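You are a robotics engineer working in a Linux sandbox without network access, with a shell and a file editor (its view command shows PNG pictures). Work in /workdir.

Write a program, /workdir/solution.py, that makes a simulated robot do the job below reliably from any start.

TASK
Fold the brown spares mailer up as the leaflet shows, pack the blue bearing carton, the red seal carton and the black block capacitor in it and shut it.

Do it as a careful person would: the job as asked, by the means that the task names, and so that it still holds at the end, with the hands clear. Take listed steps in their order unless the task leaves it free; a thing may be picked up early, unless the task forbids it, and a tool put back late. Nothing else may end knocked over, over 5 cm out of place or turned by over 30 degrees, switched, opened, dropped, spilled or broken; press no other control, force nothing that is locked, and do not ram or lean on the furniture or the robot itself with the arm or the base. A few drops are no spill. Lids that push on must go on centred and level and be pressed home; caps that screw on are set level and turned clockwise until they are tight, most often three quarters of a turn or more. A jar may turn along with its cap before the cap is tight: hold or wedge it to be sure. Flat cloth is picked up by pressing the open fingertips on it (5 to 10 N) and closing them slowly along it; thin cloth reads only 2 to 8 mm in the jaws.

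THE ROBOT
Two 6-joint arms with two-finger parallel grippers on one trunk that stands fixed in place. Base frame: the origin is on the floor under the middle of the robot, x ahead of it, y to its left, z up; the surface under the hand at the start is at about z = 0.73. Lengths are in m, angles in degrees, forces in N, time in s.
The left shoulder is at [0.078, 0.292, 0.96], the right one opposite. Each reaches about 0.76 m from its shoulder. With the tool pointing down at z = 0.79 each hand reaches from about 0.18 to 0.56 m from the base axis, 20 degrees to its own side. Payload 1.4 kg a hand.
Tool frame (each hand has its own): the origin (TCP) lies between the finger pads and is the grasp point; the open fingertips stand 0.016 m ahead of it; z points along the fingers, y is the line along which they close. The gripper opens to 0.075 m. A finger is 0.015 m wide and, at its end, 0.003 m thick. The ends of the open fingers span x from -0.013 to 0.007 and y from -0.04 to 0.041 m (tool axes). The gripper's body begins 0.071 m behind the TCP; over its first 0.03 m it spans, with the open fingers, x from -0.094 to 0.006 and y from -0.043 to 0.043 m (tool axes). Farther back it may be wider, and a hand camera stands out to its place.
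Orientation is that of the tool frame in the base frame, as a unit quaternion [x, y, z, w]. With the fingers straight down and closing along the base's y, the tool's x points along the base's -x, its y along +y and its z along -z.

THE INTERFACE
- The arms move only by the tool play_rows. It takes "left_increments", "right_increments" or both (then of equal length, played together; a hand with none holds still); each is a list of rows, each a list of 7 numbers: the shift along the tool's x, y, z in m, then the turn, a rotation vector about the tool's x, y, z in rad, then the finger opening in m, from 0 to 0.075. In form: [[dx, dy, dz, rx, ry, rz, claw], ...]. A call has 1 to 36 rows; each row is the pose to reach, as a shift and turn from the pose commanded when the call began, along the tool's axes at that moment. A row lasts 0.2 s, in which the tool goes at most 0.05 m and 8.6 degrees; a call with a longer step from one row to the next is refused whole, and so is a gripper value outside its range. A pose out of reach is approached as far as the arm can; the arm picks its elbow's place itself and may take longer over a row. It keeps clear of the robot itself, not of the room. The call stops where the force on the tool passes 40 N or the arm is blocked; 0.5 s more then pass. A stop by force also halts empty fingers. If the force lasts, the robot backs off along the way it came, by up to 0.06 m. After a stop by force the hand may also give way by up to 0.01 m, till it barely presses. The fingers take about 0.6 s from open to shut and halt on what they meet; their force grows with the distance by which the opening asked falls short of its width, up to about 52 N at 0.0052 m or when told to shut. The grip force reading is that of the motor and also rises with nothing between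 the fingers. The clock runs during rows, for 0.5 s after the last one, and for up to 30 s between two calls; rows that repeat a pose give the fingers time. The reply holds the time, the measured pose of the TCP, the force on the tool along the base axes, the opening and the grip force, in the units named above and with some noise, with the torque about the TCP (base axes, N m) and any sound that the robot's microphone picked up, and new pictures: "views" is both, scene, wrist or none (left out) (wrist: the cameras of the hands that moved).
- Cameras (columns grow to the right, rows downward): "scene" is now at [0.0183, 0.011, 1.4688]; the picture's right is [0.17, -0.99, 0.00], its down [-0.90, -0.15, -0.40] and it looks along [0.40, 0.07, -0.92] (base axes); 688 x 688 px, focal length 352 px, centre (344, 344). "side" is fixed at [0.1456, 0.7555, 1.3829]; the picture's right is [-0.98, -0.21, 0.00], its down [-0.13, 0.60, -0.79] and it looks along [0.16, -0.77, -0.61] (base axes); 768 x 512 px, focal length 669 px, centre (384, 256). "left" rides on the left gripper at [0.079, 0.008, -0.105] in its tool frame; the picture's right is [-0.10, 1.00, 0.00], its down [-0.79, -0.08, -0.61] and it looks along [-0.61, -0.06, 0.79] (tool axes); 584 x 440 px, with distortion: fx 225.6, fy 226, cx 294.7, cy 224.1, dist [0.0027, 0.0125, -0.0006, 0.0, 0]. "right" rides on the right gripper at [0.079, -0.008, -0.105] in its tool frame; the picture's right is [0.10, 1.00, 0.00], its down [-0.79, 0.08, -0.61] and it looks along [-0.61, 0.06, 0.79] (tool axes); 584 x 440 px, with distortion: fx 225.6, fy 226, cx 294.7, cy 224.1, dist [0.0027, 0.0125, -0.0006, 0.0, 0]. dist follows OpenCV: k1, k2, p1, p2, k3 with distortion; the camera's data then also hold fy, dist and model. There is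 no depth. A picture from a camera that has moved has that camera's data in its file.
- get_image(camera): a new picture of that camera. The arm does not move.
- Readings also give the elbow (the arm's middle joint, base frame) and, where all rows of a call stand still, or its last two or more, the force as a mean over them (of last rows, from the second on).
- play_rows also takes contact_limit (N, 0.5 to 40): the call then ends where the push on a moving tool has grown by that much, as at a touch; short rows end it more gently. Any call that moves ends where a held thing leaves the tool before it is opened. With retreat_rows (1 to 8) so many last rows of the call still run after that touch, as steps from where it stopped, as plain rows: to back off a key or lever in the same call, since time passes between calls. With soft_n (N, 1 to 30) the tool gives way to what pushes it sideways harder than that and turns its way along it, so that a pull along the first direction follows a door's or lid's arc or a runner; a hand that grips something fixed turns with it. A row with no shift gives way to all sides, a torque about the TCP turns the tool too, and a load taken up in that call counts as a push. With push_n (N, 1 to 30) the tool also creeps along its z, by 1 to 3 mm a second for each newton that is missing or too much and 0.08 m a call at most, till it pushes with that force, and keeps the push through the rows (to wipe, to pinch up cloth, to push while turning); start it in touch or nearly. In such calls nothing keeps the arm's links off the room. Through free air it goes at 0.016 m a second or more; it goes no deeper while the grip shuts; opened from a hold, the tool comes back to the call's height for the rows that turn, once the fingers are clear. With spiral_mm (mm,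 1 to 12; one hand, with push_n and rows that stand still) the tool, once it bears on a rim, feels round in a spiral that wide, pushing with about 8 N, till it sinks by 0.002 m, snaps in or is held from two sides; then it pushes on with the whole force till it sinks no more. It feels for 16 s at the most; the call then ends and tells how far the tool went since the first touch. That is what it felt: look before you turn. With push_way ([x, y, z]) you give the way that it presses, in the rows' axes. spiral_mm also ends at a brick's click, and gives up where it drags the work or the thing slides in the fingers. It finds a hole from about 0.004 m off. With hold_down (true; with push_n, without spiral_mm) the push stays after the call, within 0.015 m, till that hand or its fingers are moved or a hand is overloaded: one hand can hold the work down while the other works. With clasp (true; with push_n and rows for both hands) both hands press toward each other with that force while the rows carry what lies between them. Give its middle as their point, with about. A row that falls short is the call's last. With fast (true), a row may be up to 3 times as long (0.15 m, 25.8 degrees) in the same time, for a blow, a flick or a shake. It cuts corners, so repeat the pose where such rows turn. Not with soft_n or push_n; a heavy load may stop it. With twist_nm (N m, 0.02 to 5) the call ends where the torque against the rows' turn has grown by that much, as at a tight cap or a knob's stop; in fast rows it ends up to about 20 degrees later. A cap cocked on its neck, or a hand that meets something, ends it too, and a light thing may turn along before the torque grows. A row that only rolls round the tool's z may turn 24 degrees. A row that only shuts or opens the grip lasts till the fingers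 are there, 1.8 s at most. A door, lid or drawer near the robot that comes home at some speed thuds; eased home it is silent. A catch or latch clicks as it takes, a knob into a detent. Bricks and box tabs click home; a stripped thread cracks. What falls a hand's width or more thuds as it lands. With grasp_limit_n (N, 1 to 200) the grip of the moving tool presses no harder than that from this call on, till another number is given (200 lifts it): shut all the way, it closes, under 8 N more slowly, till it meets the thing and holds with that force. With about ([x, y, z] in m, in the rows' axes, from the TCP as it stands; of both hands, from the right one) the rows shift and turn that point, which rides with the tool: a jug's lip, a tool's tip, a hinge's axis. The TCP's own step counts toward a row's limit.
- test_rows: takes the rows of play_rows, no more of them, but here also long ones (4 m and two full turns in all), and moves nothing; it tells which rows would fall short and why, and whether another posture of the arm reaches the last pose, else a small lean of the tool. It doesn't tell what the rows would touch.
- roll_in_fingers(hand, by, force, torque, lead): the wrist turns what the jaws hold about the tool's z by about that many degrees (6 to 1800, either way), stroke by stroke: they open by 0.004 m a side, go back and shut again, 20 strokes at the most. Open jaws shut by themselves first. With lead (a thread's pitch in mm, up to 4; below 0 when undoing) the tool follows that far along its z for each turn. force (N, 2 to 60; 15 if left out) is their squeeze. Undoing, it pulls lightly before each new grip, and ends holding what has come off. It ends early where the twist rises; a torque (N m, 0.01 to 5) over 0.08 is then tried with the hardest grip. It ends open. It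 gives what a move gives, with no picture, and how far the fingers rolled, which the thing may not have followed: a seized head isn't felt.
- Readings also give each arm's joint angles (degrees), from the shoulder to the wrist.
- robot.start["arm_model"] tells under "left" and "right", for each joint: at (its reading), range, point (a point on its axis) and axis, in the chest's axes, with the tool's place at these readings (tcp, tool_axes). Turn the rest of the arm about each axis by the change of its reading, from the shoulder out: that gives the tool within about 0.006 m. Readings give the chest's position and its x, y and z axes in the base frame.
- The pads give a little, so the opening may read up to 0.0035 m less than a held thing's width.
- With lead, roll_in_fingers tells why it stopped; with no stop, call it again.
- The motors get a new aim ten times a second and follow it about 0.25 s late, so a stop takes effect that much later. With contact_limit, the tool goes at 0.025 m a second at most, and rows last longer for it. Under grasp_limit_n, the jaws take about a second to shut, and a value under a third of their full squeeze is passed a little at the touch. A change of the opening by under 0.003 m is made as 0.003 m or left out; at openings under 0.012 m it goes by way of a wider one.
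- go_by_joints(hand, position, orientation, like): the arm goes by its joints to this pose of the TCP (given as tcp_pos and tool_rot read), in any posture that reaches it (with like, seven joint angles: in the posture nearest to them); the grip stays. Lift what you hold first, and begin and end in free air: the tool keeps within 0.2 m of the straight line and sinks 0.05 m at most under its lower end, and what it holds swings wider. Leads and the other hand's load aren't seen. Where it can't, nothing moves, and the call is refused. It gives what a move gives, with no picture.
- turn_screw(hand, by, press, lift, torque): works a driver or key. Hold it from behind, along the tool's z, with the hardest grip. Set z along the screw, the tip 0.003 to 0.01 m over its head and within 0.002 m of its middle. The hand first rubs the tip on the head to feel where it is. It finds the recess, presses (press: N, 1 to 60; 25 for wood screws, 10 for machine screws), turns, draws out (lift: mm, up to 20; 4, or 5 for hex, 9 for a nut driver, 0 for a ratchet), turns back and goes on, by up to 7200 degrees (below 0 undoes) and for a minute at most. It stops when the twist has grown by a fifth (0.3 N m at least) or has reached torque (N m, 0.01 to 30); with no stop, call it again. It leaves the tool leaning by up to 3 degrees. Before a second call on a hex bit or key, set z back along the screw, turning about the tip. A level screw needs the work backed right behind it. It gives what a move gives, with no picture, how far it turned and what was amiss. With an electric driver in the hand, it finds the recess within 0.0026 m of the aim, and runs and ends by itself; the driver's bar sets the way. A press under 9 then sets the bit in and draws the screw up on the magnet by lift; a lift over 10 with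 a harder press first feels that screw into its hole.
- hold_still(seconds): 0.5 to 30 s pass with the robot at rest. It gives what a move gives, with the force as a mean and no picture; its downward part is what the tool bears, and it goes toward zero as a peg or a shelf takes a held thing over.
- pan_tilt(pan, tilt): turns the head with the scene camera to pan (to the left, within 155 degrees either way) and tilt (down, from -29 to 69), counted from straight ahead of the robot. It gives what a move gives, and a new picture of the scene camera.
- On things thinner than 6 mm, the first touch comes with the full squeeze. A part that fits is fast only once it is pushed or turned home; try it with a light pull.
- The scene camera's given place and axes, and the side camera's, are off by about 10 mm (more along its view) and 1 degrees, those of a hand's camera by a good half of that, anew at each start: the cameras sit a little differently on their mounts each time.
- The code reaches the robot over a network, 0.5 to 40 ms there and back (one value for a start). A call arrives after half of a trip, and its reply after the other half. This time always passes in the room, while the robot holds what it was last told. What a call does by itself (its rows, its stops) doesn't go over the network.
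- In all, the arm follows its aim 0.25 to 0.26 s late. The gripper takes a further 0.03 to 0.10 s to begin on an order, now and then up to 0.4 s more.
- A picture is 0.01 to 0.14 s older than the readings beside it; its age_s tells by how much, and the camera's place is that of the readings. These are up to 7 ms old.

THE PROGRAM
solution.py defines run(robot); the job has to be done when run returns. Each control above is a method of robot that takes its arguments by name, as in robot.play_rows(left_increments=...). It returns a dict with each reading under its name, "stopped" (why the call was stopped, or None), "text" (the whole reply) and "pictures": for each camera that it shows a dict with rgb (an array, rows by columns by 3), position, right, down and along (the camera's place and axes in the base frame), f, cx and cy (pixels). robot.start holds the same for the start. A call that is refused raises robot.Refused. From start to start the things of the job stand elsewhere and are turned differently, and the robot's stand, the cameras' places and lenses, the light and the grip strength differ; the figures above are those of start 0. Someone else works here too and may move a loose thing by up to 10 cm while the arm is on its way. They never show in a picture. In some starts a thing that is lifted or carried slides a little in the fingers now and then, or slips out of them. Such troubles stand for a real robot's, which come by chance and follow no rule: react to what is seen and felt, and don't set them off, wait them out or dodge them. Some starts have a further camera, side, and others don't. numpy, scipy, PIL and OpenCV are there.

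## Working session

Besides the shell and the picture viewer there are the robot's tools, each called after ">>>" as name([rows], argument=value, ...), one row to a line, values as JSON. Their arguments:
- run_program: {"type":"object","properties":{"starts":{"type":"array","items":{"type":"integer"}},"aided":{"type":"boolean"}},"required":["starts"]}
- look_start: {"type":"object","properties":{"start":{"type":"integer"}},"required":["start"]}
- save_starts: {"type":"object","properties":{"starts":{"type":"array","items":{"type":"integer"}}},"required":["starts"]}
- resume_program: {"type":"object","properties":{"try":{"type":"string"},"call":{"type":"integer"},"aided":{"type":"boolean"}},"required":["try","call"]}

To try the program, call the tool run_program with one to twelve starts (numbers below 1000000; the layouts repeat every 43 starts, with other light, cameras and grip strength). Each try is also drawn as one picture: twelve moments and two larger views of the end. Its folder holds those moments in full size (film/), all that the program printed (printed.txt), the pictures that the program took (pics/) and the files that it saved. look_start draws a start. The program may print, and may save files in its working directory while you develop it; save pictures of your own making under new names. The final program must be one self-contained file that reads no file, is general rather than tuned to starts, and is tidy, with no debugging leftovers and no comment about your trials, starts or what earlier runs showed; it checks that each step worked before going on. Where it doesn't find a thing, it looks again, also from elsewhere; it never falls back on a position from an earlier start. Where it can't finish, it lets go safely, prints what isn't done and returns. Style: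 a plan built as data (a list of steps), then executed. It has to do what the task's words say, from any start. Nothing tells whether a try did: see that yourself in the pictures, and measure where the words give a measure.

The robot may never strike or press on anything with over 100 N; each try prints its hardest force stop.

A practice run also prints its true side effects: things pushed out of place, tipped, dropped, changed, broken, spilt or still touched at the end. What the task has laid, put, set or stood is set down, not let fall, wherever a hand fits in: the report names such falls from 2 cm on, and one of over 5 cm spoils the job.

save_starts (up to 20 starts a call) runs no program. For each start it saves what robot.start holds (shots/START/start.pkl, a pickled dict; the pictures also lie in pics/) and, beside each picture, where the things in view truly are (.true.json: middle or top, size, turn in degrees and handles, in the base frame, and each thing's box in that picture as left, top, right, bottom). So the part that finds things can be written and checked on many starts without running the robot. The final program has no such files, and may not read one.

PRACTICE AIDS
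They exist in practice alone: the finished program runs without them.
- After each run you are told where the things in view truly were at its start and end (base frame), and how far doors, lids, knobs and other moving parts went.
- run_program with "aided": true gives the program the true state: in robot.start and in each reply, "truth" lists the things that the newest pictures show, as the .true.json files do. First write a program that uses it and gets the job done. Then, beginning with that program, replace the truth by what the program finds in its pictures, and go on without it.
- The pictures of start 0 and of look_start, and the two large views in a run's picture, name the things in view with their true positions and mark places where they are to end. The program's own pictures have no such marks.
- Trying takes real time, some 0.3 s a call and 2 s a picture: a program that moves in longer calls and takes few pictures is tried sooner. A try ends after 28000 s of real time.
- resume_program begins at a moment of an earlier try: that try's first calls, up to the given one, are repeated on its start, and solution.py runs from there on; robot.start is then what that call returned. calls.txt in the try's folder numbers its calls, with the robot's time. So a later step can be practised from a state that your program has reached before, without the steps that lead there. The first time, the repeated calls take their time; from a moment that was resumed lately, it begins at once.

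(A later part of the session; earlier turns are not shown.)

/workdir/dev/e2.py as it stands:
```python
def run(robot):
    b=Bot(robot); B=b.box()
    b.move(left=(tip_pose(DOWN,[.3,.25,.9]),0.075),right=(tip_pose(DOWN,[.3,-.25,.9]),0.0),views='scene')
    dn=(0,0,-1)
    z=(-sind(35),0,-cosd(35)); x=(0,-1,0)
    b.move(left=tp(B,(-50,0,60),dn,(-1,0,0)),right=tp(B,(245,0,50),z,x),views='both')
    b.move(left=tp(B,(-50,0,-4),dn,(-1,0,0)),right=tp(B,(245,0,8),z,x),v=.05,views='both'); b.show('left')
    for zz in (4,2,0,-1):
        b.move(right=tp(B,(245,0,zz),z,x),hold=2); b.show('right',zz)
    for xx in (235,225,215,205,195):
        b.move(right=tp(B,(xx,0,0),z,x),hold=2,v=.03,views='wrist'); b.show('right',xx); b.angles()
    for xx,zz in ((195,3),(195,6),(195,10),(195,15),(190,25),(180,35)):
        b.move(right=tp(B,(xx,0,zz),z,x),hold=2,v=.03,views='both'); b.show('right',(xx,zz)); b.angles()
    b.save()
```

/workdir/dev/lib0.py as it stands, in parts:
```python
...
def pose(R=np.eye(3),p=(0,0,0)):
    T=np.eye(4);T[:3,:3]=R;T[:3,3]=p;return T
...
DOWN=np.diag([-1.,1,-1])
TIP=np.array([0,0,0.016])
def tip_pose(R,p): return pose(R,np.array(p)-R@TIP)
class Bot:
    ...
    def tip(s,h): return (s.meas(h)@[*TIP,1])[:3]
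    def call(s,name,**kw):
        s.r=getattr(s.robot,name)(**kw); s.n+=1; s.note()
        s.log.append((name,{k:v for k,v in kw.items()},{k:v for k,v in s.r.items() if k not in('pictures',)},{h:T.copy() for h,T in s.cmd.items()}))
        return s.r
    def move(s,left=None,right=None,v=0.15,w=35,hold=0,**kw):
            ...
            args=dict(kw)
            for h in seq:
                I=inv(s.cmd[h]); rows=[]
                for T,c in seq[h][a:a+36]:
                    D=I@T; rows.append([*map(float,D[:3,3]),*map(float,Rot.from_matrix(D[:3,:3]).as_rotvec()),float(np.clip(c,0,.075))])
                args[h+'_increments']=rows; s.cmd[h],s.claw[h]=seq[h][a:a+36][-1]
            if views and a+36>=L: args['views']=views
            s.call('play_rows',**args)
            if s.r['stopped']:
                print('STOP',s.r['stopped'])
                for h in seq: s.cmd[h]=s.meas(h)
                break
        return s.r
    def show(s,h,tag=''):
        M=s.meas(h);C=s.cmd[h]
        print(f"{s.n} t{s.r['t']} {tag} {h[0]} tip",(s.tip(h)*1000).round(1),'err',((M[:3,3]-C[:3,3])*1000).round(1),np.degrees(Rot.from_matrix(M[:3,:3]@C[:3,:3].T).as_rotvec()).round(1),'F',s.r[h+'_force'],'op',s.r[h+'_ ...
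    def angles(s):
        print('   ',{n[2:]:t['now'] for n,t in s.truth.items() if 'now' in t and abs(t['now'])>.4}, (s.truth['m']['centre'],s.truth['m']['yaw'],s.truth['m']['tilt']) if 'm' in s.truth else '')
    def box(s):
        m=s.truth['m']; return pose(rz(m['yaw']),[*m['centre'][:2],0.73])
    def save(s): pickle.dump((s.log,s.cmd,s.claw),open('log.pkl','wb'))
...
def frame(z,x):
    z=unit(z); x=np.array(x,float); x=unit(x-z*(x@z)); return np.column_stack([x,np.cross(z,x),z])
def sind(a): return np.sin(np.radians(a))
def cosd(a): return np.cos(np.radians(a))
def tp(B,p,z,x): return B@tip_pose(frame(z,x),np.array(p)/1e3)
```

View /tmp/a.png

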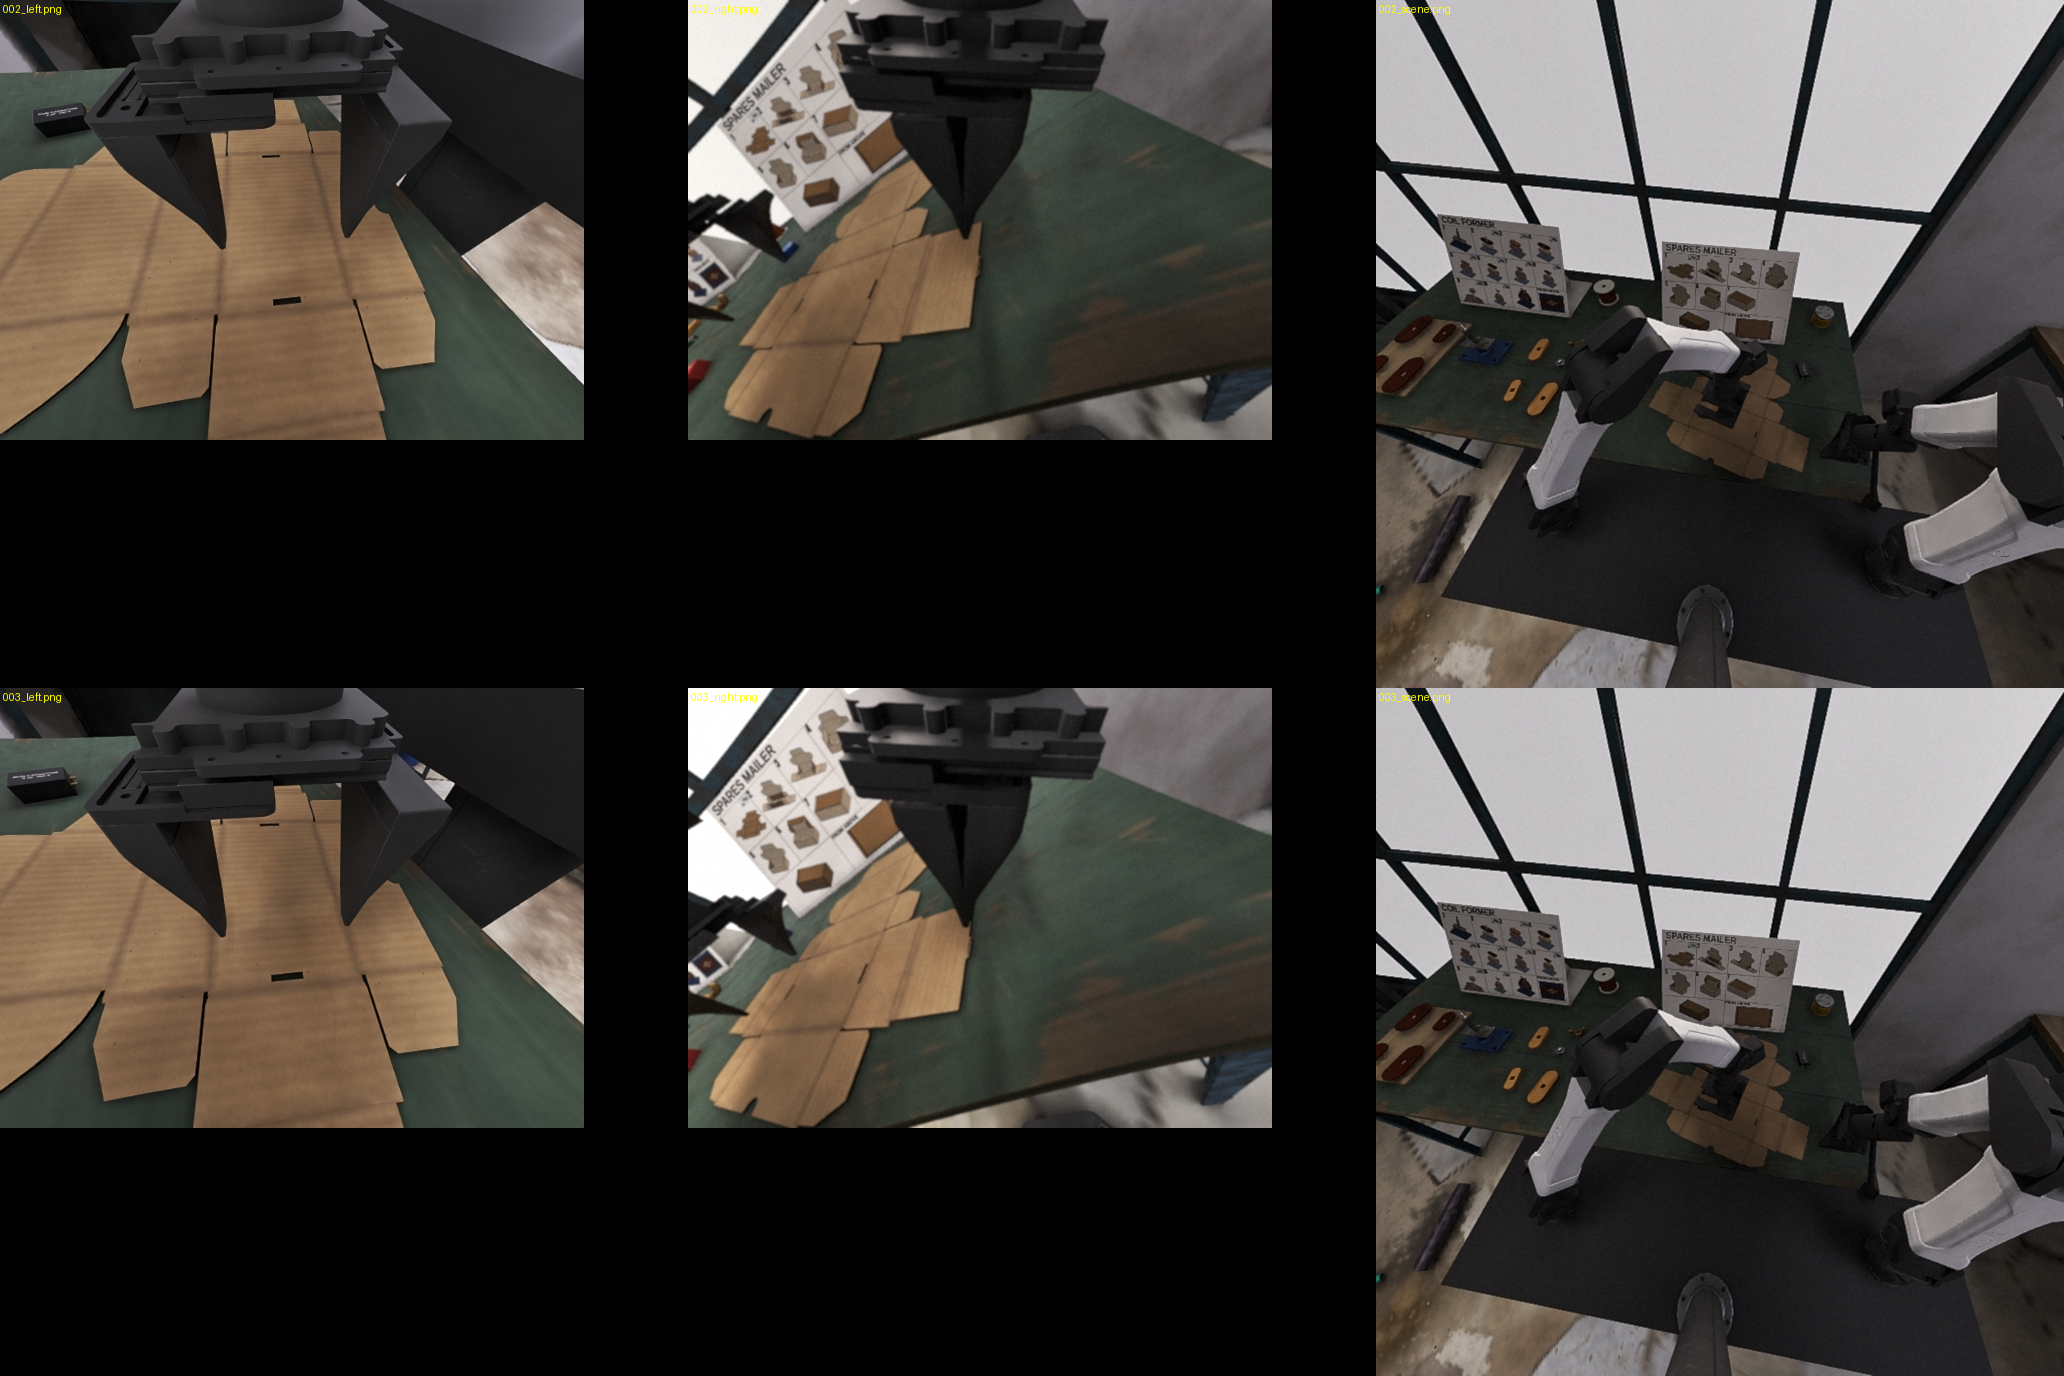

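```bash
cd /workdir; python3 - <<'E'
s=open('dev/lib0.py').read()
s=s.replace("""            if s.r['stopped']:
                print('STOP',s.r['stopped'])""","""            far=[(k,v) for k,v in s.r.items() if 'out of reach' in k]
            if s.r['stopped'] or far:
                print('STOP',s.r['stopped'],far)""")
s=s.replace("        s.log.append(","        [print('  >>',k,v) for k,v in s.r.items() if not any(q in k for q in('left_','right_','chest','head','joints allow','truth','text','pictures','stopped')) and k!='t']\n        s.log.append(")
open('dev/lib0.py','w').write(s)
E
cat dev/lib0.py dev/e2.py > solution.py
```

```text
(no output)
```

>>> run_program(starts=[29], aided=true)

```text
start 29: the program ran to its end; ended at 27 s after 18 calls; force stops 0; side effects: pk mailer is still touched; picture: runs/008_start29/film.png
truly, at the start (base frame, m): brown spares mailer middle [0.42, -0.002, 0.731], turned -89.0 degrees; blue bearing carton middle [0.528, 0.243, 0.738], turned 72.0 degrees; brown spares mailer inside top [0.424, -0.002, 0.733], turned -89.0 degrees; red seal carton middle [0.53, 0.33, 0.74], turned -118.0 degrees; black block capacitor middle [0.648, -0.285, 0.739], turned 131.0 degrees; brown spares mailer right front ear middle [0.341, -0.116, 0.731], turned to -0.0 degrees (shut 90.0, open 0.0); brown spares mailer right wall top middle [0.424, -0.161, 0.731], turned to -0.0 degrees (shut 90.0, open 0.0); brown spares mailer right outer wall middle [0.423, -0.127, 0.731], turned to -0.0 degrees (shut 90.0, open 0.0); brown spares mailer right inner wall middle [0.425, -0.195, 0.731], turned to -0.0 degrees (shut 90.0, open 0.0); brown spares mailer right back ear middle [0.504, -0.112, 0.731], turned to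 0.0 degrees (shut 90.0, open 0.0); brown spares mailer front wall middle [0.337, -0.004, 0.731], turned to 0.0 degrees (shut 90.0, open 0.0); brown spares mailer back wall middle [0.503, 0.001, 0.731], turned to -0.0 degrees (shut 90.0, open 0.0); brown spares mailer right lid wing middle [0.587, -0.102, 0.731], turned to 0.0 degrees (shut 90.0, open 0.0); large former block middle [0.42, 0.49, 0.736], turned -8.0 degrees; brown spares mailer left front ear middle [0.335, 0.109, 0.731], turned to -0.0 degrees (shut 90.0, open 0.0); brown spares mailer lid middle [0.584, 0.003, 0.731], turned to -0.0 degrees (shut 90.0, open 0.0)
truly, at the end (base frame, m): brown spares mailer middle [0.42, 0.013, 0.731], turned -86.0 degrees; blue bearing carton middle [0.528, 0.243, 0.738], turned 72.0 degrees; brown spares mailer inside top [0.424, 0.013, 0.733], turned -86.0 degrees; red seal carton middle [0.53, 0.33, 0.74], turned -118.0 degrees; black block capacitor middle [0.648, -0.285, 0.739], turned 131.0 degrees; brown spares mailer right inner wall middle [0.435, -0.18, 0.732], turned to -0.0 degrees (shut 90.0, open 0.0); brown spares mailer right wall top middle [0.433, -0.146, 0.732], turned to -0.0 degrees (shut 90.0, open 0.0); brown spares mailer left outer wall middle [0.41, 0.138, 0.732], turned to 0.0 degrees (shut 90.0, open 0.0); brown spares mailer right outer wall middle [0.43, -0.112, 0.732], turned to 0.0 degrees (shut 90.0, open 0.0); brown spares mailer back wall middle [0.503, 0.019, 0.731], turned to -0.0 degrees (shut 90.0, open 0.0); brown spares mailer front wall middle [0.338, 0.006, 0.732], turned to 0.0 degrees (shut 90.0, open 0.0); brown spares mailer left back ear middle [0.493, 0.132, 0.732], turned to 0.0 degrees (shut 90.0, open 0.0); brown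 spares mailer left front ear middle [0.33, 0.119, 0.732], turned to 0.0 degrees (shut 90.0, open 0.0); brown spares mailer left wall top middle [0.408, 0.172, 0.732], turned to -0.0 degrees (shut 90.0, open 0.0); brown spares mailer right front ear middle [0.348, -0.106, 0.732], turned to 0.0 degrees (shut 90.0, open 0.0); brown spares mailer right back ear middle [0.51, -0.093, 0.732], turned to 0.0 degrees (shut 90.0, open 0.0)
truly, parts that move: brown spares mailer right front ear turns from 90 (shut) to 0 (open) degrees: -0 at the start, -0 to -0 on the way, 0 at the end; brown spares mailer right wall top turns from 90 (shut) to 0 (open) degrees: -0 at the start, -0 to -0 on the way, -0 at the end; brown spares mailer right outer wall turns from 90 (shut) to 0 (open) degrees: -0 at the start, -0 to -0 on the way, 0 at the end; brown spares mailer right inner wall turns from 90 (shut) to 0 (open) degrees: -0 at the start, -0 to -0 on the way, -0 at the end; brown spares mailer right back ear turns from 90 (shut) to 0 (open) degrees: 0 at the start, 0 to 0 on the way, 0 at the end; brown spares mailer front wall turns from 90 (shut) to 0 (open) degrees: 0 at the start, 0 to 0 on the way, 0 at the end; brown spares mailer back wall turns from 90 (shut) to 0 (open) degrees: -0 at the start, -0 to -0 on the way, -0 at the end; brown spares mailer right lid wing turns from 90 (shut) to 0 (open) degrees: 0 at the start, 0 to 0 on the way, 0 at the end
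3 t7.6  l tip [418.9  49.4 733.2] err [-0.2  1.4  7.2] [-0.2 -0.   0.1] F [1.0, -2.6, 13.1] op 0.0749
4 t8.8 4 r tip [ 424.5 -246.7  734.1] err [0.3 0.2 0.1] [-0.1  0.2  0. ] F [0.2, -0.2, 0.2] op 0.0
5 t9.9 2 r tip [ 424.  -246.5  732.2] err [-0.2  0.4  0.2] [-0.1  0.3  0. ] F [-0.7, 0.0, 1.9] op 0.0
6 t11.1 0 r tip [ 424.  -246.7  732. ] err [-0.2  0.2  2. ] [0.  0.3 0. ] F [-0.8, -0.4, 2.6] op 0.0
7 t12.2 -1 r tip [ 424.  -245.8  731.9] err [-0.1  1.1  2.9] [ 0.1  0.4 -0. ] F [-0.3, -1.2, 4.0] op 0.0
8 t13.6 235 r tip [ 424.1 -241.   731.8] err [ 0.  -4.   1.9] [-0.4  0.  -0. ] F [1.8, -6.2, 6.0] op 0.0
    {} ([0.42, -0.002, 0.731], -89.0, 0)
9 t14.9 225 r tip [ 424.4 -234.7  731.6] err [ 0.4 -7.5  1.8] [-1.2 -0.2 -0.1] F [1.5, -9.1, 8.1] op 0.0
    {} ([0.42, -0.002, 0.731], -89.0, 0)
10 t16.3 215 r tip [ 425.2 -227.   731.5] err [ 1.4 -9.6  1.8] [-1.9 -0.2  0. ] F [1.6, -10.8, 10.7] op 0.0
    {} ([0.42, -0.002, 0.731], -89.0, 0)
11 t17.6 205 r tip [ 424.7 -225.1  730.8] err [  1.1 -17.3   1.4] [-3.8 -0.3  0.3] F [1.8, -16.1, 15.7] op 0.0
    {} ([0.42, -0.002, 0.731], -89.0, 0)
12 t19.0 195 r tip [ 423.9 -223.6  730.2] err [  0.4 -25.3   1.1] [-5.9 -0.4  0.5] F [1.4, -21.5, 22.8] op 0.0
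    {} ([0.42, -0.001, 0.731], -89.0, 0)
13 t20.2 (195, 3) r tip [ 424.5 -223.9  730.8] err [  1.  -25.5  -1.3] [-6.  -0.5  0.5] F [0.7, -18.3, 16.7] op 0.0
    {} ([0.42, -0.001, 0.731], -89.0, 0)
14 t21.3 (195, 6) r tip [ 424.6 -222.6  731.1] err [  1.1 -24.2  -4. ] [-6.4 -0.7  0.6] F [1.7, -15.7, 12.1] op 0.0
    {} ([0.42, 0.0, 0.731], -88.0, 0)
15 t22.5 (195, 10) r tip [ 423.8 -201.8  739.1] err [ 0.3 -4.5 -0.6] [-1.6 -0.6  0.5] F [-1.0, -0.3, 1.7] op 0.0
    {} ([0.42, 0.013, 0.731], -86.0, 0)
16 t23.7 (195, 15) r tip [ 422.7 -199.5  743.6] err [-0.7 -2.4 -1.3] [-0.6 -0.   0.2] F [0.6, -0.8, -0.6] op 0.0
    {} ([0.42, 0.013, 0.731], -86.0, 0)
17 t25.1 (190, 25) r tip [ 422.9 -194.   752.6] err [-0.4 -1.9 -2.3] [-0.6  0.1  0.1] F [-0.1, -0.5, 0.2] op 0.0
    {} ([0.42, 0.013, 0.731], -86.0, 0)
18 t26.7 (180, 35) r tip [ 422.7 -184.1  762.3] err [-0.4 -2.  -2.6] [-0.6  0.1  0.1] F [0.9, -0.6, 0.6] op 0.0
    {} ([0.42, 0.013, 0.731], -86.0, 0)
```

```bash
cd /workdir; cat > dev/e2.py <<'E'
def run(robot):
    b=Bot(robot); B=b.box()
    b.move(left=(tip_pose(DOWN,[.3,.25,.9]),0.075),right=(tip_pose(DOWN,[.3,-.25,.9]),0.0),views='scene')
    dn=(0,0,-1)
    b.move(left=tp(B,(-50,0,40),dn,(-1,0,0)))
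    b.move(left=tp(B,(-50,0,-7),dn,(-1,0,0)),v=.05,views='both'); b.show('left')
    tl=lambda t:(-sind(t),0,-cosd(t))
    for name,z,x,op in (('V2',tl(0),(0,-1,0),0),('V2b',tl(12),(0,-1,0),0),('V3',tl(12),(0,-1,0),75),('V3b',tl(30),(0,-1,0),75),('V1',tl(0),(-1,-.3,0),0),('V4',tl(25),(-1,-.3,0),0)):
        B=b.box(); print(name)
        R=frame(z,x); off=R[:,1]*np.sign(R[0,1])*op/2
        T=lambda xx,zz:(tp(B,np.array((xx,-28,zz))-off,z,x),op/1e3)
        b.move(right=T(236,40)); b.move(right=T(236,8),views='wrist')
        b.move(right=T(236,-3),v=.02,hold=2); b.show('right')
        z0=(b.tip('right')[2]-.73)*1e3+off[2]+0.3; print('z0',z0)
        b.move(right=T(236,z0-.3),hold=2); b.show('right')
        for xx in (226,216,208):
            b.move(right=T(xx,z0-.3),hold=2,v=.02); b.show('right',xx)
        b.call('get_image',camera='right')
        for xx,zz in ((208,3),(208,8),(208,16)):
            b.move(right=T(xx,z0+zz),hold=2,v=.02,views='both'); b.show('right',(xx,zz)); b.angles()
        b.move(right=T(250,20)); b.move(right=T(250,40),views='both'); b.angles()
    b.save()
E
cat dev/lib0.py dev/e2.py > solution.py
```

```text
(no output)
```

>>> run_program(starts=[29], aided=true)

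```text
start 29: the program ran to its end; ended at 99 s after 81 calls; force stops 0; side effects: pk mailer is still touched; picture: runs/009_start29/film.png
truly, at the start (base frame, m): brown spares mailer middle [0.42, -0.002, 0.731], turned -89.0 degrees; blue bearing carton middle [0.528, 0.243, 0.738], turned 72.0 degrees; brown spares mailer inside top [0.424, -0.002, 0.733], turned -89.0 degrees; red seal carton middle [0.53, 0.33, 0.74], turned -118.0 degrees; black block capacitor middle [0.648, -0.285, 0.739], turned 131.0 degrees; brown spares mailer right front ear middle [0.341, -0.116, 0.731], turned to -0.0 degrees (shut 90.0, open 0.0); brown spares mailer right wall top middle [0.424, -0.161, 0.731], turned to -0.0 degrees (shut 90.0, open 0.0); brown spares mailer right outer wall middle [0.423, -0.127, 0.731], turned to -0.0 degrees (shut 90.0, open 0.0); brown spares mailer right inner wall middle [0.425, -0.195, 0.731], turned to -0.0 degrees (shut 90.0, open 0.0); brown spares mailer right back ear middle [0.504, -0.112, 0.731], turned to 0.0 degrees (shut 90.0, open 0.0); brown spares mailer front wall middle [0.337, -0.004, 0.731], turned to 0.0 degrees (shut 90.0, open 0.0); brown spares mailer back wall middle [0.503, 0.001, 0.731], turned to -0.0 degrees (shut 90.0, open 0.0); brown spares mailer right lid wing middle [0.587, -0.102, 0.731], turned to 0.0 degrees (shut 90.0, open 0.0); large former block middle [0.42, 0.49, 0.736], turned -8.0 degrees; brown spares mailer left front ear middle [0.335, 0.109, 0.731], turned to -0.0 degrees (shut 90.0, open 0.0); brown spares mailer lid middle [0.584, 0.003, 0.731], turned to -0.0 degrees (shut 90.0, open 0.0)
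truly, at the end (base frame, m): brown spares mailer middle [0.419, 0.006, 0.731], turned -88.0 degrees; blue bearing carton middle [0.528, 0.243, 0.738], turned 72.0 degrees; brown spares mailer inside top [0.423, 0.006, 0.733], turned -88.0 degrees; red seal carton middle [0.53, 0.33, 0.74], turned -118.0 degrees; black block capacitor middle [0.648, -0.285, 0.739], turned 131.0 degrees; brown spares mailer left outer wall middle [0.415, 0.131, 0.732], turned to 0.0 degrees (shut 90.0, open 0.0); brown spares mailer right inner wall middle [0.424, -0.188, 0.732], turned to -0.0 degrees (shut 90.0, open 0.0); brown spares mailer front wall middle [0.336, 0.004, 0.732], turned to 0.0 degrees (shut 90.0, open 0.0); brown spares mailer back wall middle [0.502, 0.008, 0.731], turned to -0.0 degrees (shut 90.0, open 0.0); brown spares mailer left back ear middle [0.497, 0.121, 0.732], turned to 0.0 degrees (shut 90.0, open 0.0); brown spares mailer left front ear middle [0.334, 0.116, 0.732], turned to 0.0 degrees (shut 90.0, open 0.0); brown spares mailer left wall top middle [0.414, 0.166, 0.732], turned to -0.0 degrees (shut 90.0, open 0.0); brown spares mailer right wall top middle [0.423, -0.154, 0.732], turned to -0.0 degrees (shut 90.0, open 0.0); brown spares mailer right outer wall middle [0.422, -0.119, 0.732], turned to 0.0 degrees (shut 90.0, open 0.0); brown spares mailer left inner wall middle [0.413, 0.2, 0.732], turned to -0.0 degrees (shut 90.0, open 0.0); brown spares mailer right front ear middle [0.34, -0.109, 0.732], turned to 0.0 degrees (shut 90.0, open 0.0)
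truly, parts that move: brown spares mailer right front ear turns from 90 (shut) to 0 (open) degrees: -0 at the start, -0 to -0 on the way, 0 at the end; brown spares mailer right wall top turns from 90 (shut) to 0 (open) degrees: -0 at the start, -0 to 4.2 on the way, -0 at the end; brown spares mailer right outer wall turns from 90 (shut) to 0 (open) degrees: -0 at the start, -0 to 4.6 on the way, 0 at the end; brown spares mailer right inner wall turns from 90 (shut) to 0 (open) degrees: -0 at the start, -0 to 4 on the way, -0 at the end; brown spares mailer right back ear turns from 90 (shut) to 0 (open) degrees: 0 at the start, 0 to 0 on the way, 0 at the end; brown spares mailer front wall turns from 90 (shut) to 0 (open) degrees: 0 at the start, 0 to 0 on the way, 0 at the end; brown spares mailer back wall turns from 90 (shut) to 0 (open) degrees: -0 at the start, -0 to -0 on the way, -0 at the end; brown spares mailer right lid wing turns from 90 (shut) to 0 (open) degrees: 0 at the start, 0 to 0 on the way, 0 at the end
 wall': 3.0} ([0.419, -0.001, 0.731], -89.0, 0)
    {'right inner wall': 1.1, 'right wall top': 1.0} ([0.419, -0.001, 0.731], -89.0, 0)
V1
58 t72.9  r tip [ 394.6 -235.8  730.1] err [-0.5  1.6  3.1] [0.2 0.1 0.1] F [-0.5, -0.5, 7.3] op 0.0
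z0 0.40016003360702185
59 t74.1  r tip [ 394.8 -235.9  730.7] err [-0.3  1.5  0.6] [0.2 0.1 0.1] F [-0.9, 0.2, 1.9] op 0.0
60 t75.6 226 r tip [ 394.8 -229.7  731.1] err [-0.1 -2.   1. ] [-0.6 -0.   0.1] F [-0.1, 0.1, 0.7] op 0.0
61 t77.2 216 r tip [ 394.3 -228.1  730.7] err [-0.5 -9.9  0.6] [-2.5  0.   0.1] F [0.4, -5.2, 6.4] op 0.0
62 t78.5 208 r tip [ 394.  -227.   730.5] err [ -0.6 -16.3   0.4] [-4.4 -0.   0.2] F [1.4, -9.5, 9.0] op 0.0
  >> taken 
64 t79.7 (208, 3) r tip [ 394.3 -227.   731.2] err [ -0.3 -16.2  -2.3] [-4.7 -0.2  0.2] F [0.3, -7.8, 2.6] op 0.0
    {'right inner wall': 1.1, 'right wall top': 0.9} ([0.419, 0.0, 0.731], -89.0, 0)
65 t81.1 (208, 8) r tip [ 394.4 -226.2  734.4] err [ -0.2 -15.4  -4.1] [-4.6  0.1  0.2] F [0.1, -5.0, -0.6] op 0.0
    {'right inner wall': 1.7, 'right wall top': 1.8, 'right outer wall': 0.5} ([0.419, 0.001, 0.731], -89.0, 0)
66 t82.5 (208, 16) r tip [ 394.6 -225.3  743.4] err [ -0.  -14.6  -3. ] [-4.4 -0.   0.2] F [1.1, -4.2, -0.6] op 0.0
    {'right inner wall': 3.2, 'right wall top': 3.4, 'right outer wall': 2.9} ([0.419, 0.001, 0.731], -89.0, 0)
    {'right inner wall': 0.9, 'right wall top': 0.8} ([0.419, 0.001, 0.731], -89.0, 0)
V4
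71 t88.1  r tip [ 394.5 -233.9  733.6] err [-0.5  1.3  6.5] [ 1.   0.4 -0.4] F [-1.0, -5.3, 11.2] op 0.0
z0 3.921008267142178
72 t89.2  r tip [ 394.7 -234.   735. ] err [-0.4  1.3  1.3] [ 0.5  0.2 -0.2] F [0.4, -1.7, 1.8] op 0.0
73 t90.8 226 r tip [ 395.  -226.8  734.7] err [ 0.  -1.4  1.1] [-0.  -0.1 -0.1] F [1.4, -3.2, 2.6] op 0.0
74 t92.3 216 r tip [ 395.3 -221.5  734.1] err [ 0.4 -5.8  0.6] [-0.9 -0.4 -0.2] F [0.4, -8.9, 8.3] op 0.0
75 t93.7 208 r tip [ 395.3 -215.5  734.4] err [ 0.5 -7.7  1. ] [-1.6 -0.3 -0. ] F [1.0, -10.6, 9.1] op 0.0
  >> taken 
77 t94.9 (208, 3) r tip [ 395.3 -215.6  734.9] err [ 0.5 -7.7 -1.8] [-1.9 -0.4 -0.1] F [0.7, -8.5, 5.6] op 0.0
    {} ([0.419, 0.006, 0.732], -88.0, 0)
78 t96.3 (208, 8) r tip [ 394.5 -209.9  739.3] err [-0.2 -2.2 -2.5] [-0.9 -0.2  0.2] F [0.8, -0.2, -1.0] op 0.0
    {} ([0.419, 0.006, 0.731], -88.0, 0)
79 t97.7 (208, 16) r tip [ 394.2 -209.1  747.9] err [-0.5 -1.5 -1.9] [-0.8 -0.1  0.1] F [0.2, -0.5, -0.7] op 0.0
    {} ([0.419, 0.006, 0.731], -88.0, 0)
    {} ([0.419, 0.006, 0.731], -88.0, 0)
```

```bash
cd /workdir; R=$(ls -d runs/*|tail -1); cut -c1-150 $R/printed.txt | sed 's/ op .*//'
```

```text
3 t7.1  l tip [418.5  48.5 732.7] err [-0.6  0.5  9.7] [0.2 0.  0.1] F [0.4, -1.0, 15.9]
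V2
6 t11.4  r tip [ 396.2 -238.1  729.1] err [0.1 0.4 2.1] [ 0.1 -0.1  0. ] F [-0.9, -0.5, 3.5]
z0 -0.5999360053115745
7 t12.6  r tip [ 396.3 -238.   729.4] err [0.1 0.5 0.3] [ 0.1 -0.2  0. ] F [0.9, 0.5, 1.3]
8 t14.1 226 r tip [ 396.5 -227.6  729.9] err [0.5 0.9 0.8] [ 0.1 -0.3  0.3] F [-0.6, -0.6, 0.9]
9 t15.7 216 r tip [ 395.6 -224.7  729.4] err [-0.3 -5.8  0.3] [-1.4 -0.4  0.7] F [0.2, -2.9, 2.6]
10 t17.0 208 r tip [ 395.7 -223.9  729.8] err [ -0.  -12.5   0.7] [-3.2 -0.3  1.2] F [-1.2, -4.4, 0.4]
  >> taken 
12 t18.2 (208, 3) r tip [ 395.7 -223.9  730.9] err [ -0.  -12.5  -1.5] [-3.2 -0.3  1.1] F [1.0, -4.2, -0.4]
    {} ([0.42, -0.001, 0.731], -89.0, 0)
13 t19.6 (208, 8) r tip [ 395.9 -223.7  735.7] err [  0.2 -12.3  -1.7] [-3.2 -0.3  1.1] F [0.2, -4.0, -0.2]
    {'right inner wall': 1.3, 'right wall top': 1.4, 'right outer wall': 1.2} ([0.42, -0.001, 0.731], -89.0, 0)
14 t20.9 (208, 16) r tip [ 395.5 -222.6  745.5] err [ -0.2 -11.2   0.1] [-3.2 -0.3  0.9] F [0.7, -3.6, -0.3]
    {'right inner wall': 4.0, 'right wall top': 4.2, 'right outer wall': 2.9} ([0.419, -0.001, 0.731], -89.0, 0)
    {'right inner wall': 0.8, 'right wall top': 0.6} ([0.419, -0.001, 0.731], -89.0, 0)
V2b
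19 t26.4  r tip [ 394.5 -237.8  730. ] err [-0.6 -0.3  2.9] [ 0.1  0.2 -0.3] F [0.1, 0.3, 4.2]
z0 0.25324556776543633
20 t27.5  r tip [ 394.3 -237.7  730.6] err [-0.8 -0.2  0.6] [ 0.   0.2 -0.3] F [0.5, 0.8, 2.9]
21 t29.1 226 r tip [ 394.  -235.   730.1] err [-0.9 -7.1  0.2] [-1.7  0.2  0.2] F [0.0, -4.3, 6.3]
22 t30.6 216 r tip [ 394.  -224.3  730.3] err [-0.7 -6.4  0.4] [-1.4  0.2  0.5] F [0.5, -3.5, 2.7]
23 t32.0 208 r tip [ 393.7 -223.5  729.9] err [ -0.9 -13.1   0.1] [-3.3  0.   0.8] F [1.9, -6.3, 5.5]
  >> taken 
25 t33.2 (208, 3) r tip [ 394.1 -223.5  731.2] err [ -0.6 -13.1  -1.9] [-3.4 -0.2  0.9] F [0.6, -4.1, -1.0]
    {'right inner wall': 0.8, 'right wall top': 0.8} ([0.419, -0.001, 0.731], -89.0, 0)
26 t34.5 (208, 8) r tip [ 393.9 -223.5  735.5] err [ -0.7 -13.1  -2.6] [-3.4 -0.1  1. ] F [0.9, -3.8, -0.7]
    {'right inner wall': 1.5, 'right wall top': 1.5, 'right outer wall': 1.3} ([0.419, -0.001, 0.731], -89.0, 0)
27 t35.9 (208, 16) r tip [ 393.9 -222.4  743.3] err [ -0.7 -12.   -2.8] [-3.4 -0.1  1. ] F [0.7, -4.4, -0.4]
    {'right inner wall': 2.9, 'right wall top': 3.3, 'right outer wall': 3.1} ([0.419, -0.001, 0.731], -89.0, 0)
    {'right inner wall': 1.0, 'right wall top': 0.9} ([0.419, -0.001, 0.731], -89.0, 0)
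V3
32 t41.1  r tip [ 395.2 -201.1  737. ] err [ 0.8 -0.2  2.3] [-0.4  0.   0. ] F [-1.1, 0.3, 5.2]
z0 -0.4703249256178273
33 t42.3  r tip [ 395.2 -200.8  737.5] err [0.8 0.1 0.5] [-0.3 -0.   0.2] F [1.4, 0.6, 1.8]
34 t43.9 226 r tip [ 395.  -193.7  737.2] err [ 0.6 -2.8  0.2] [-0.6 -0.1  0.3] F [0.5, -0.1, 0.5]
35 t45.4 216 r tip [ 393.4 -185.7  736.9] err [-0.7 -4.7 -0.1] [-1.   0.1  0.2] F [-0.8, -2.0, 1.7]
36 t46.7 208 r tip [ 392.8 -183.5  735.4] err [ -1.2 -10.   -1.5] [-2.5  0.   0.7] F [-0.9, -4.0, 1.5]
  >> taken 
38 t48.0 (208, 3) r tip [ 392.7 -183.4  736.7] err [-1.3 -9.9 -3.5] [-2.7 -0.1  0.8] F [0.5, -4.0, -0.9]
    {'right inner wall': 1.0, 'right wall top': 0.9} ([0.419, -0.001, 0.731], -89.0, 0)
39 t49.3 (208, 8) r tip [ 393.  -183.3  741.9] err [-1.  -9.8 -3.3] [-2.7  0.1  0.9] F [-0.1, -2.9, -0.6]
    {'right inner wall': 1.0, 'right wall top': 1.1, 'right outer wall': 2.5} ([0.419, -0.001, 0.731], -89.0, 0)
40 t50.7 (208, 16) r tip [ 392.8 -182.7  750. ] err [-1.2 -9.2 -3.2] [-2.6  0.1  0.9] F [-0.1, -2.3, -0.6]
    {'right inner wall': 2.4, 'right wall top': 2.7, 'right outer wall': 4.6} ([0.419, -0.001, 0.731], -89.0, 0)
    {'right inner wall': 1.0, 'right wall top': 0.9} ([0.419, -0.001, 0.731], -89.0, 0)
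V3b
45 t56.1  r tip [ 393.9 -204.4  749.7] err [-0.6  0.6  3.9] [ 0.1  0.5 -0.4] F [-0.6, -1.1, 9.3]
z0 1.2126046154706522
46 t57.3  r tip [ 394.1 -204.2  750.3] err [-0.4  0.8  0.6] [ 0.1  0.4 -0.4] F [-0.2, -1.0, 2.9]
47 t58.8 226 r tip [ 393.8 -201.7  749.3] err [-0.5 -6.2 -0.1] [-1.9  0.3 -0.1] F [0.8, -4.1, 4.5]
48 t60.4 216 r tip [ 394.  -189.6  749.2] err [-0.1 -4.2 -0.2] [-1.5  0.1  0.2] F [-0.1, -2.3, 4.6]
49 t61.7 208 r tip [ 393.8 -187.9  748.3] err [ -0.2 -10.3  -1. ] [-2.6  0.3  0. ] F [1.4, -7.1, 10.7]
  >> taken 
51 t62.9 (208, 3) r tip [ 393.7 -187.8  748.7] err [ -0.3 -10.1  -3.9] [-2.9  0.   0.2] F [1.7, -5.2, 4.3]
    {'right inner wall': 0.8, 'right wall top': 0.7} ([0.419, -0.001, 0.731], -89.0, 0)
52 t64.3 (208, 8) r tip [ 393.9 -187.7  751.9] err [ -0.2 -10.   -5.7] [-2.9 -0.1  0.3] F [0.0, -5.0, -0.5]
    {'right inner wall': 0.8, 'right wall top': 0.7, 'right outer wall': 1.1} ([0.419, -0.001, 0.731], -89.0, 0)
53 t65.7 (208, 16) r tip [ 393.6 -187.1  759.7] err [-0.5 -9.3 -5.8] [-3.2 -0.3  0.4] F [-0.2, -4.5, -0.3]
    {'right inner wall': 2.1, 'right wall top': 2.5, 'right outer wall': 3.0} ([0.419, -0.001, 0.731], -89.0, 0)
    {'right inner wall': 1.1, 'right wall top': 1.0} ([0.419, -0.001, 0.731], -89.0, 0)
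V1
58 t72.9  r tip [ 394.6 -235.8  730.1] err [-0.5  1.6  3.1] [0.2 0.1 0.1] F [-0.5, -0.5, 7.3]
z0 0.40016003360702185
59 t74.1  r tip [ 394.8 -235.9  730.7] err [-0.3  1.5  0.6] [0.2 0.1 0.1] F [-0.9, 0.2, 1.9]
60 t75.6 226 r tip [ 394.8 -229.7  731.1] err [-0.1 -2.   1. ] [-0.6 -0.   0.1] F [-0.1, 0.1, 0.7]
61 t77.2 216 r tip [ 394.3 -228.1  730.7] err [-0.5 -9.9  0.6] [-2.5  0.   0.1] F [0.4, -5.2, 6.4]
62 t78.5 208 r tip [ 394.  -227.   730.5] err [ -0.6 -16.3   0.4] [-4.4 -0.   0.2] F [1.4, -9.5, 9.0]
  >> taken 
64 t79.7 (208, 3) r tip [ 394.3 -227.   731.2] err [ -0.3 -16.2  -2.3] [-4.7 -0.2  0.2] F [0.3, -7.8, 2.6]
    {'right inner wall': 1.1, 'right wall top': 0.9} ([0.419, 0.0, 0.731], -89.0, 0)
65 t81.1 (208, 8) r tip [ 394.4 -226.2  734.4] err [ -0.2 -15.4  -4.1] [-4.6  0.1  0.2] F [0.1, -5.0, -0.6]
    {'right inner wall': 1.7, 'right wall top': 1.8, 'right outer wall': 0.5} ([0.419, 0.001, 0.731], -89.0, 0)
66 t82.5 (208, 16) r tip [ 394.6 -225.3  743.4] err [ -0.  -14.6  -3. ] [-4.4 -0.   0.2] F [1.1, -4.2, -0.6]
    {'right inner wall': 3.2, 'right wall top': 3.4, 'right outer wall': 2.9} ([0.419, 0.001, 0.731], -89.0, 0)
    {'right inner wall': 0.9, 'right wall top': 0.8} ([0.419, 0.001, 0.731], -89.0, 0)
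V4
71 t88.1  r tip [ 394.5 -233.9  733.6] err [-0.5  1.3  6.5] [ 1.   0.4 -0.4] F [-1.0, -5.3, 11.2]
z0 3.921008267142178
72 t89.2  r tip [ 394.7 -234.   735. ] err [-0.4  1.3  1.3] [ 0.5  0.2 -0.2] F [0.4, -1.7, 1.8]
73 t90.8 226 r tip [ 395.  -226.8  734.7] err [ 0.  -1.4  1.1] [-0.  -0.1 -0.1] F [1.4, -3.2, 2.6]
74 t92.3 216 r tip [ 395.3 -221.5  734.1] err [ 0.4 -5.8  0.6] [-0.9 -0.4 -0.2] F [0.4, -8.9, 8.3]
75 t93.7 208 r tip [ 395.3 -215.5  734.4] err [ 0.5 -7.7  1. ] [-1.6 -0.3 -0. ] F [1.0, -10.6, 9.1]
  >> taken 
77 t94.9 (208, 3) r tip [ 395.3 -215.6  734.9] err [ 0.5 -7.7 -1.8] [-1.9 -0.4 -0.1] F [0.7, -8.5, 5.6]
    {} ([0.419, 0.006, 0.732], -88.0, 0)
78 t96.3 (208, 8) r tip [ 394.5 -209.9  739.3] err [-0.2 -2.2 -2.5] [-0.9 -0.2  0.2] F [0.8, -0.2, -1.0]
    {} ([0.419, 0.006, 0.731], -88.0, 0)
79 t97.7 (208, 16) r tip [ 394.2 -209.1  747.9] err [-0.5 -1.5 -1.9] [-0.8 -0.1  0.1] F [0.2, -0.5, -0.7]
    {} ([0.419, 0.006, 0.731], -88.0, 0)
    {} ([0.419, 0.006, 0.731], -88.0, 0)
```

```bash
cd /workdir; cat > dev/kin.py <<'E'
SIGN={'left':1,'right':-1}
LO=np.array([-148,-88,2,-88,2,-118.]);HI=np.array([173,118,175,88,178,118.])
def ik(h,T):
    s=SIGN[h]; x,z=T[:3,0],T[:3,2]
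    W=T[:3,3]-0.1663*z-0.0442*x
    d=W-np.array([0.06,0.3*s,0.96]); a=np.arctan2(d[1],d[0])
    e=np.array([np.cos(a),np.sin(a),0]); n=np.array([-np.sin(a),np.cos(a),0])
    u=np.array([z@e,z[2]]); u/=np.linalg.norm(u)+1e-12
    r,k=np.hypot(d[0],d[1])-0.02-0.0739*u[0],d[2]-0.0739*u[1]
    L=np.hypot(r,k); A,B=0.264,0.2523
    c=(L*L-A*A-B*B)/(2*A*B); el=np.arccos(np.clip(c,-1,1))
    q2=np.arctan2(r,k)-np.arctan2(B*np.sin(el),A+B*np.cos(el))
    q3=np.degrees(el)+13.76
    q4=(np.degrees(np.arctan2(u[0],u[1]))%360)-np.degrees(q2)-q3
    q5=90+s*np.degrees(np.arcsin(np.clip(z@n,-1,1)))
    a5=np.cross(n,z); a5/=np.linalg.norm(a5)+1e-12
    q6=np.degrees(np.arctan2(np.cross(a5,x)@z,a5@x))
    return np.array([-s*np.degrees(a),np.degrees(q2),q3,q4,q5,-s*q6]),L
def fk(h,q):
    s=SIGN[h]; a=-s*q[0]; up=np.array([0,0,1.])
    e=np.array([cosd(a),sind(a),0]); n=np.cross(up,e)
    way=lambda t: sind(t)*e+cosd(t)*up
    O=np.array([0.06,0.3*s,0.96]); S=O+0.02*e; E=S+0.264*way(q[1]); J=E+0.2523*way(q[1]+q[2]-13.76)
    u=way(q[1]+q[2]+q[3]); W=J+0.0739*u; a5=np.cross(n,u)
    z=cosd(s*(q[4]-90))*u+sind(s*(q[4]-90))*n
    x=cosd(-s*q[5])*a5+sind(-s*q[5])*np.cross(z,a5)
    T=pose(np.column_stack([x,np.cross(z,x),z]),W+0.1663*z+0.0442*x)
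    return T,np.array([O,S,E,J,W,W]),np.array([-s*up,n,n,n,-s*a5,-s*z])
def jac(h,q,p):
    T,P,A=fk(h,q); return np.cross(A,p-P).T,A.T
E
python3 - <<'E'
exec(open('/workdir/dev/lib0.py').read()+open('/workdir/dev/kin.py').read())
q=np.array([28,30,80,40,70,33.])
for h in SIGN:
    T=fk(h,q)[0]; print(ik(h,T)[0]); Jv,Jw=jac(h,q,T[:3,3])
    print(np.abs(np.array([(fk(h,q+np.eye(6)[i]*1e-3)[0]-T)[:3,3]/np.radians(1e-3) for i in range(6)]).T-Jv).max())
rows=[]
for run in ('006_start9','009_start29'):
  for n,kw,r,c in pickle.load(open(f'/workdir/runs/{run}/log.pkl','rb'))[0]:
    for h in SIGN:
        if h+'_increments' not in kw: continue
        M=pose(Rot.from_quat(r[h+'_tool_rot']).as_matrix(),r[h+'_tcp_pos'])
        q=np.delete(r[h+'_joint angles'],2); qc=ik(h,c[h])[0]
        Jv,Jw=jac(h,q,M[:3,3]); tau=Jv.T@r[h+'_force']+Jw.T@r[h+'_torque']
        rows.append(np.r_[q-qc,tau,(fk(h,q)[0]-M)[:3,3]*1e3])
R=np.array(rows); print('fk err',R[:,12:].mean(0),R[:,12:].std(0))
for j in range(6):
    o=np.argsort(R[:,6+j]); print(j,' '.join(f'{R[i,6+j]:.2f}:{R[i,j]:.2f}' for i in o[np.r_[0:6,10:len(o)-8:12,-8:0]]))
    k=np.polyfit(R[:,6+j],np.radians(R[:,j]),1); print('   K',1/k[0],np.degrees(k[1]))
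E
```

```text
[28. 30. 80. 40. 70. 33.]
3.5572504899945845e-06
[28. 30. 80. 40. 70. 33.]
3.5572504899945845e-06
fk err [-0.1449  0.0539  0.0945] [0.2938 0.2375 0.2329]
0 -3.60:-0.66 -3.28:-0.42 -3.01:-0.57 -2.92:-0.46 -2.62:-0.32 -2.52:-0.51 -1.66:-0.29 -1.36:-0.18 -0.91:-0.28 -0.43:0.41 -0.24:0.21 -0.15:0.15 -0.09:-0.00 -0.01:-0.10 0.06:0.19 0.13:-0.02 0.24:-0.01 0.54:0.12 1.25:0.18 1.27:0.14 1.29:0.31 1.82:0.32 2.02:0.58 2.19:0.44 2.35:0.38 2.52:0.28
   K 329.21430742044225 0.05915339429418446
1 -11.76:-1.89 -11.03:-1.74 -10.80:-1.71 -10.56:-1.89 -9.39:-1.70 -8.73:-1.40 -7.02:-1.27 -4.54:-1.06 -3.34:-0.61 -2.54:-0.51 -1.95:-0.15 -1.41:-0.46 -0.63:-0.06 -0.11:0.13 0.03:-0.09 0.11:0.08 0.17:0.13 0.26:-0.36 0.33:0.24 0.33:-0.29 0.33:0.43 0.33:-0.03 0.34:0.33 0.38:0.22 0.39:0.56 0.43:-0.16
   K 355.7580827337192 -0.06216142793505052
2 -5.40:-0.52 -5.30:-0.69 -4.86:-0.75 -4.70:-0.23 -4.40:-0.19 -4.12:-0.66 -3.22:-0.34 -1.93:0.04 -1.12:-0.06 -0.79:-0.47 -0.52:0.21 -0.34:-0.09 -0.12:0.06 0.00:0.28 0.14:0.02 0.23:0.17 0.35:-0.20 0.50:0.18 0.63:0.16 0.77:0.29 0.78:0.37 0.79:-0.14 0.99:0.16 1.05:0.12 1.10:0.18 1.51:0.38
   K 521.8148336596785 0.1044707652742434
3 -0.33:-0.01 -0.30:-0.06 -0.29:0.11 -0.28:-0.01 -0.27:0.14 -0.26:0.21 -0.20:-0.21 -0.06:0.19 0.02:0.29 0.09:0.52 0.14:0.76 0.17:1.61 0.24:-0.55 0.37:-0.61 0.47:1.35 0.74:1.29 1.16:2.79 1.53:3.62 2.05:7.14 2.08:6.80 2.10:7.57 2.12:7.99 2.28:6.60 2.34:9.20 2.41:7.13 2.58:8.29
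   K 18.257315726785688 0.025580163236152142
4 -1.22:-4.40 -1.15:-4.30 -1.10:-4.80 -1.02:-4.40 -1.00:-4.70 -0.86:-4.40 -0.60:-2.50 -0.36:-1.00 -0.21:-0.70 -0.15:-0.40 -0.07:-0.30 -0.03:0.10 0.00:0.00 0.02:-0.30 0.06:0.60 0.14:0.30 0.52:1.44 0.73:3.41 0.81:3.31 0.81:4.40 0.88:3.40 0.88:3.02 0.93:3.31 0.97:4.50 1.28:4.60 1.41:4.50
   K 14.992172240846429 0.07029091678387796
5 -0.32:-1.79 -0.22:-1.45 -0.22:-1.28 -0.22:-1.47 -0.21:-0.72 -0.21:-1.04 -0.19:-1.47 -0.13:-0.27 -0.09:-0.52 -0.07:0.11 -0.04:-0.19 -0.03:0.11 -0.03:0.12 -0.02:-0.07 -0.00:-0.10 0.01:0.01 0.02:0.12 0.04:0.01 0.08:0.05 0.09:0.34 0.10:0.48 0.11:0.45 0.16:0.72 0.19:1.18 0.20:1.24 0.26:0.98
   K 11.083464365661477 0.053133402068524634
```

```bash
cd /workdir; cat >> dev/kin.py <<'E'
KJ=np.array([330,360,450,16,14,11.])
def press(h,T,F):
    q=ik(h,T)[0]; Jv=jac(h,q,(T@[*TIP,1])[:3])[0]
    return fk(h,q+np.degrees(Jv.T@F/KJ))[0]
E
sed -i "s/,'stopped')) and k!='t'/,'stopped','taken')) and k!='t'/" dev/lib0.py
cat > dev/e3.py <<'E'
def run(robot):
    b=Bot(robot); B=b.box()
    b.move(left=(tip_pose(DOWN,[.3,.25,.9]),0.075),right=(tip_pose(DOWN,[.3,-.25,.9]),0.0),views='scene')
    z=(sind(25),0,-cosd(25)); x=(-1,0,0)
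    b.move(left=tp(B,(-85,0,40),z,x))
    b.move(left=press('left',tp(B,(-85,0,5),z,x),np.array([0,0,-14])),v=.05,views='both'); b.show('left')
    z=(0,sind(10),-cosd(10)); x=(1,0,0)
    T=lambda y,zz:tp(B,(60,y,zz),z,x)
    b.move(right=T(-126,40)); b.move(right=T(-126,8),views='wrist')
    b.move(right=T(-126,-3),v=.02,hold=2); b.show('right')
    z0=(b.tip('right')[2]-.73)*1e3+0.3
    b.move(right=T(-126,z0),hold=2)
    def arc(a,R,F,dz=0): return press('right',T(-51.6-R*cosd(a)-3,z0+dz+R*sind(a)),B[:3,:3]@[0,F*cosd(a),-F*sind(a)])
    b.move(right=[arc(0,63,0),arc(0,63,3)],v=.02,hold=1); b.show('right')
    for a0 in (0,10,20,30,40,50):
        b.move(right=[arc(a,63,3) for a in np.linspace(a0,a0+10,4)[1:]],v=.03,views='both',hold=1); b.show('right',a0+10); b.angles()
    b.move(right=T(-140,60),views='both'); b.angles()
    b.call('hold_still',seconds=10); b.call('get_image',camera='scene'); b.angles()
    for top in (90,110,130,150,170):
        b.move(right=[T(-140,20),T(-122,8)])
        path=[]
        for a in np.arange(25,top+1,5):
            if a<=80: path.append(T(-51.6-63*cosd(a)-1,63*sind(a)-18))
            else: path.append(T(-51.6-45*cosd(a)-4.5*sind(a),45*sind(a)-2*cosd(a)+1.5))
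        b.move(right=path,v=.06,hold=2,views='both'); b.show('right',top); b.angles()
        b.move(right=path[::-1][:max(2,(top-60)//5)]+[T(-140,50)],views='both'); b.angles()
    b.call('hold_still',seconds=20); b.call('get_image',camera='scene'); b.angles()
    b.save()
E
cat dev/lib0.py dev/kin.py dev/e3.py > solution.py
```

```text
(no output)
```

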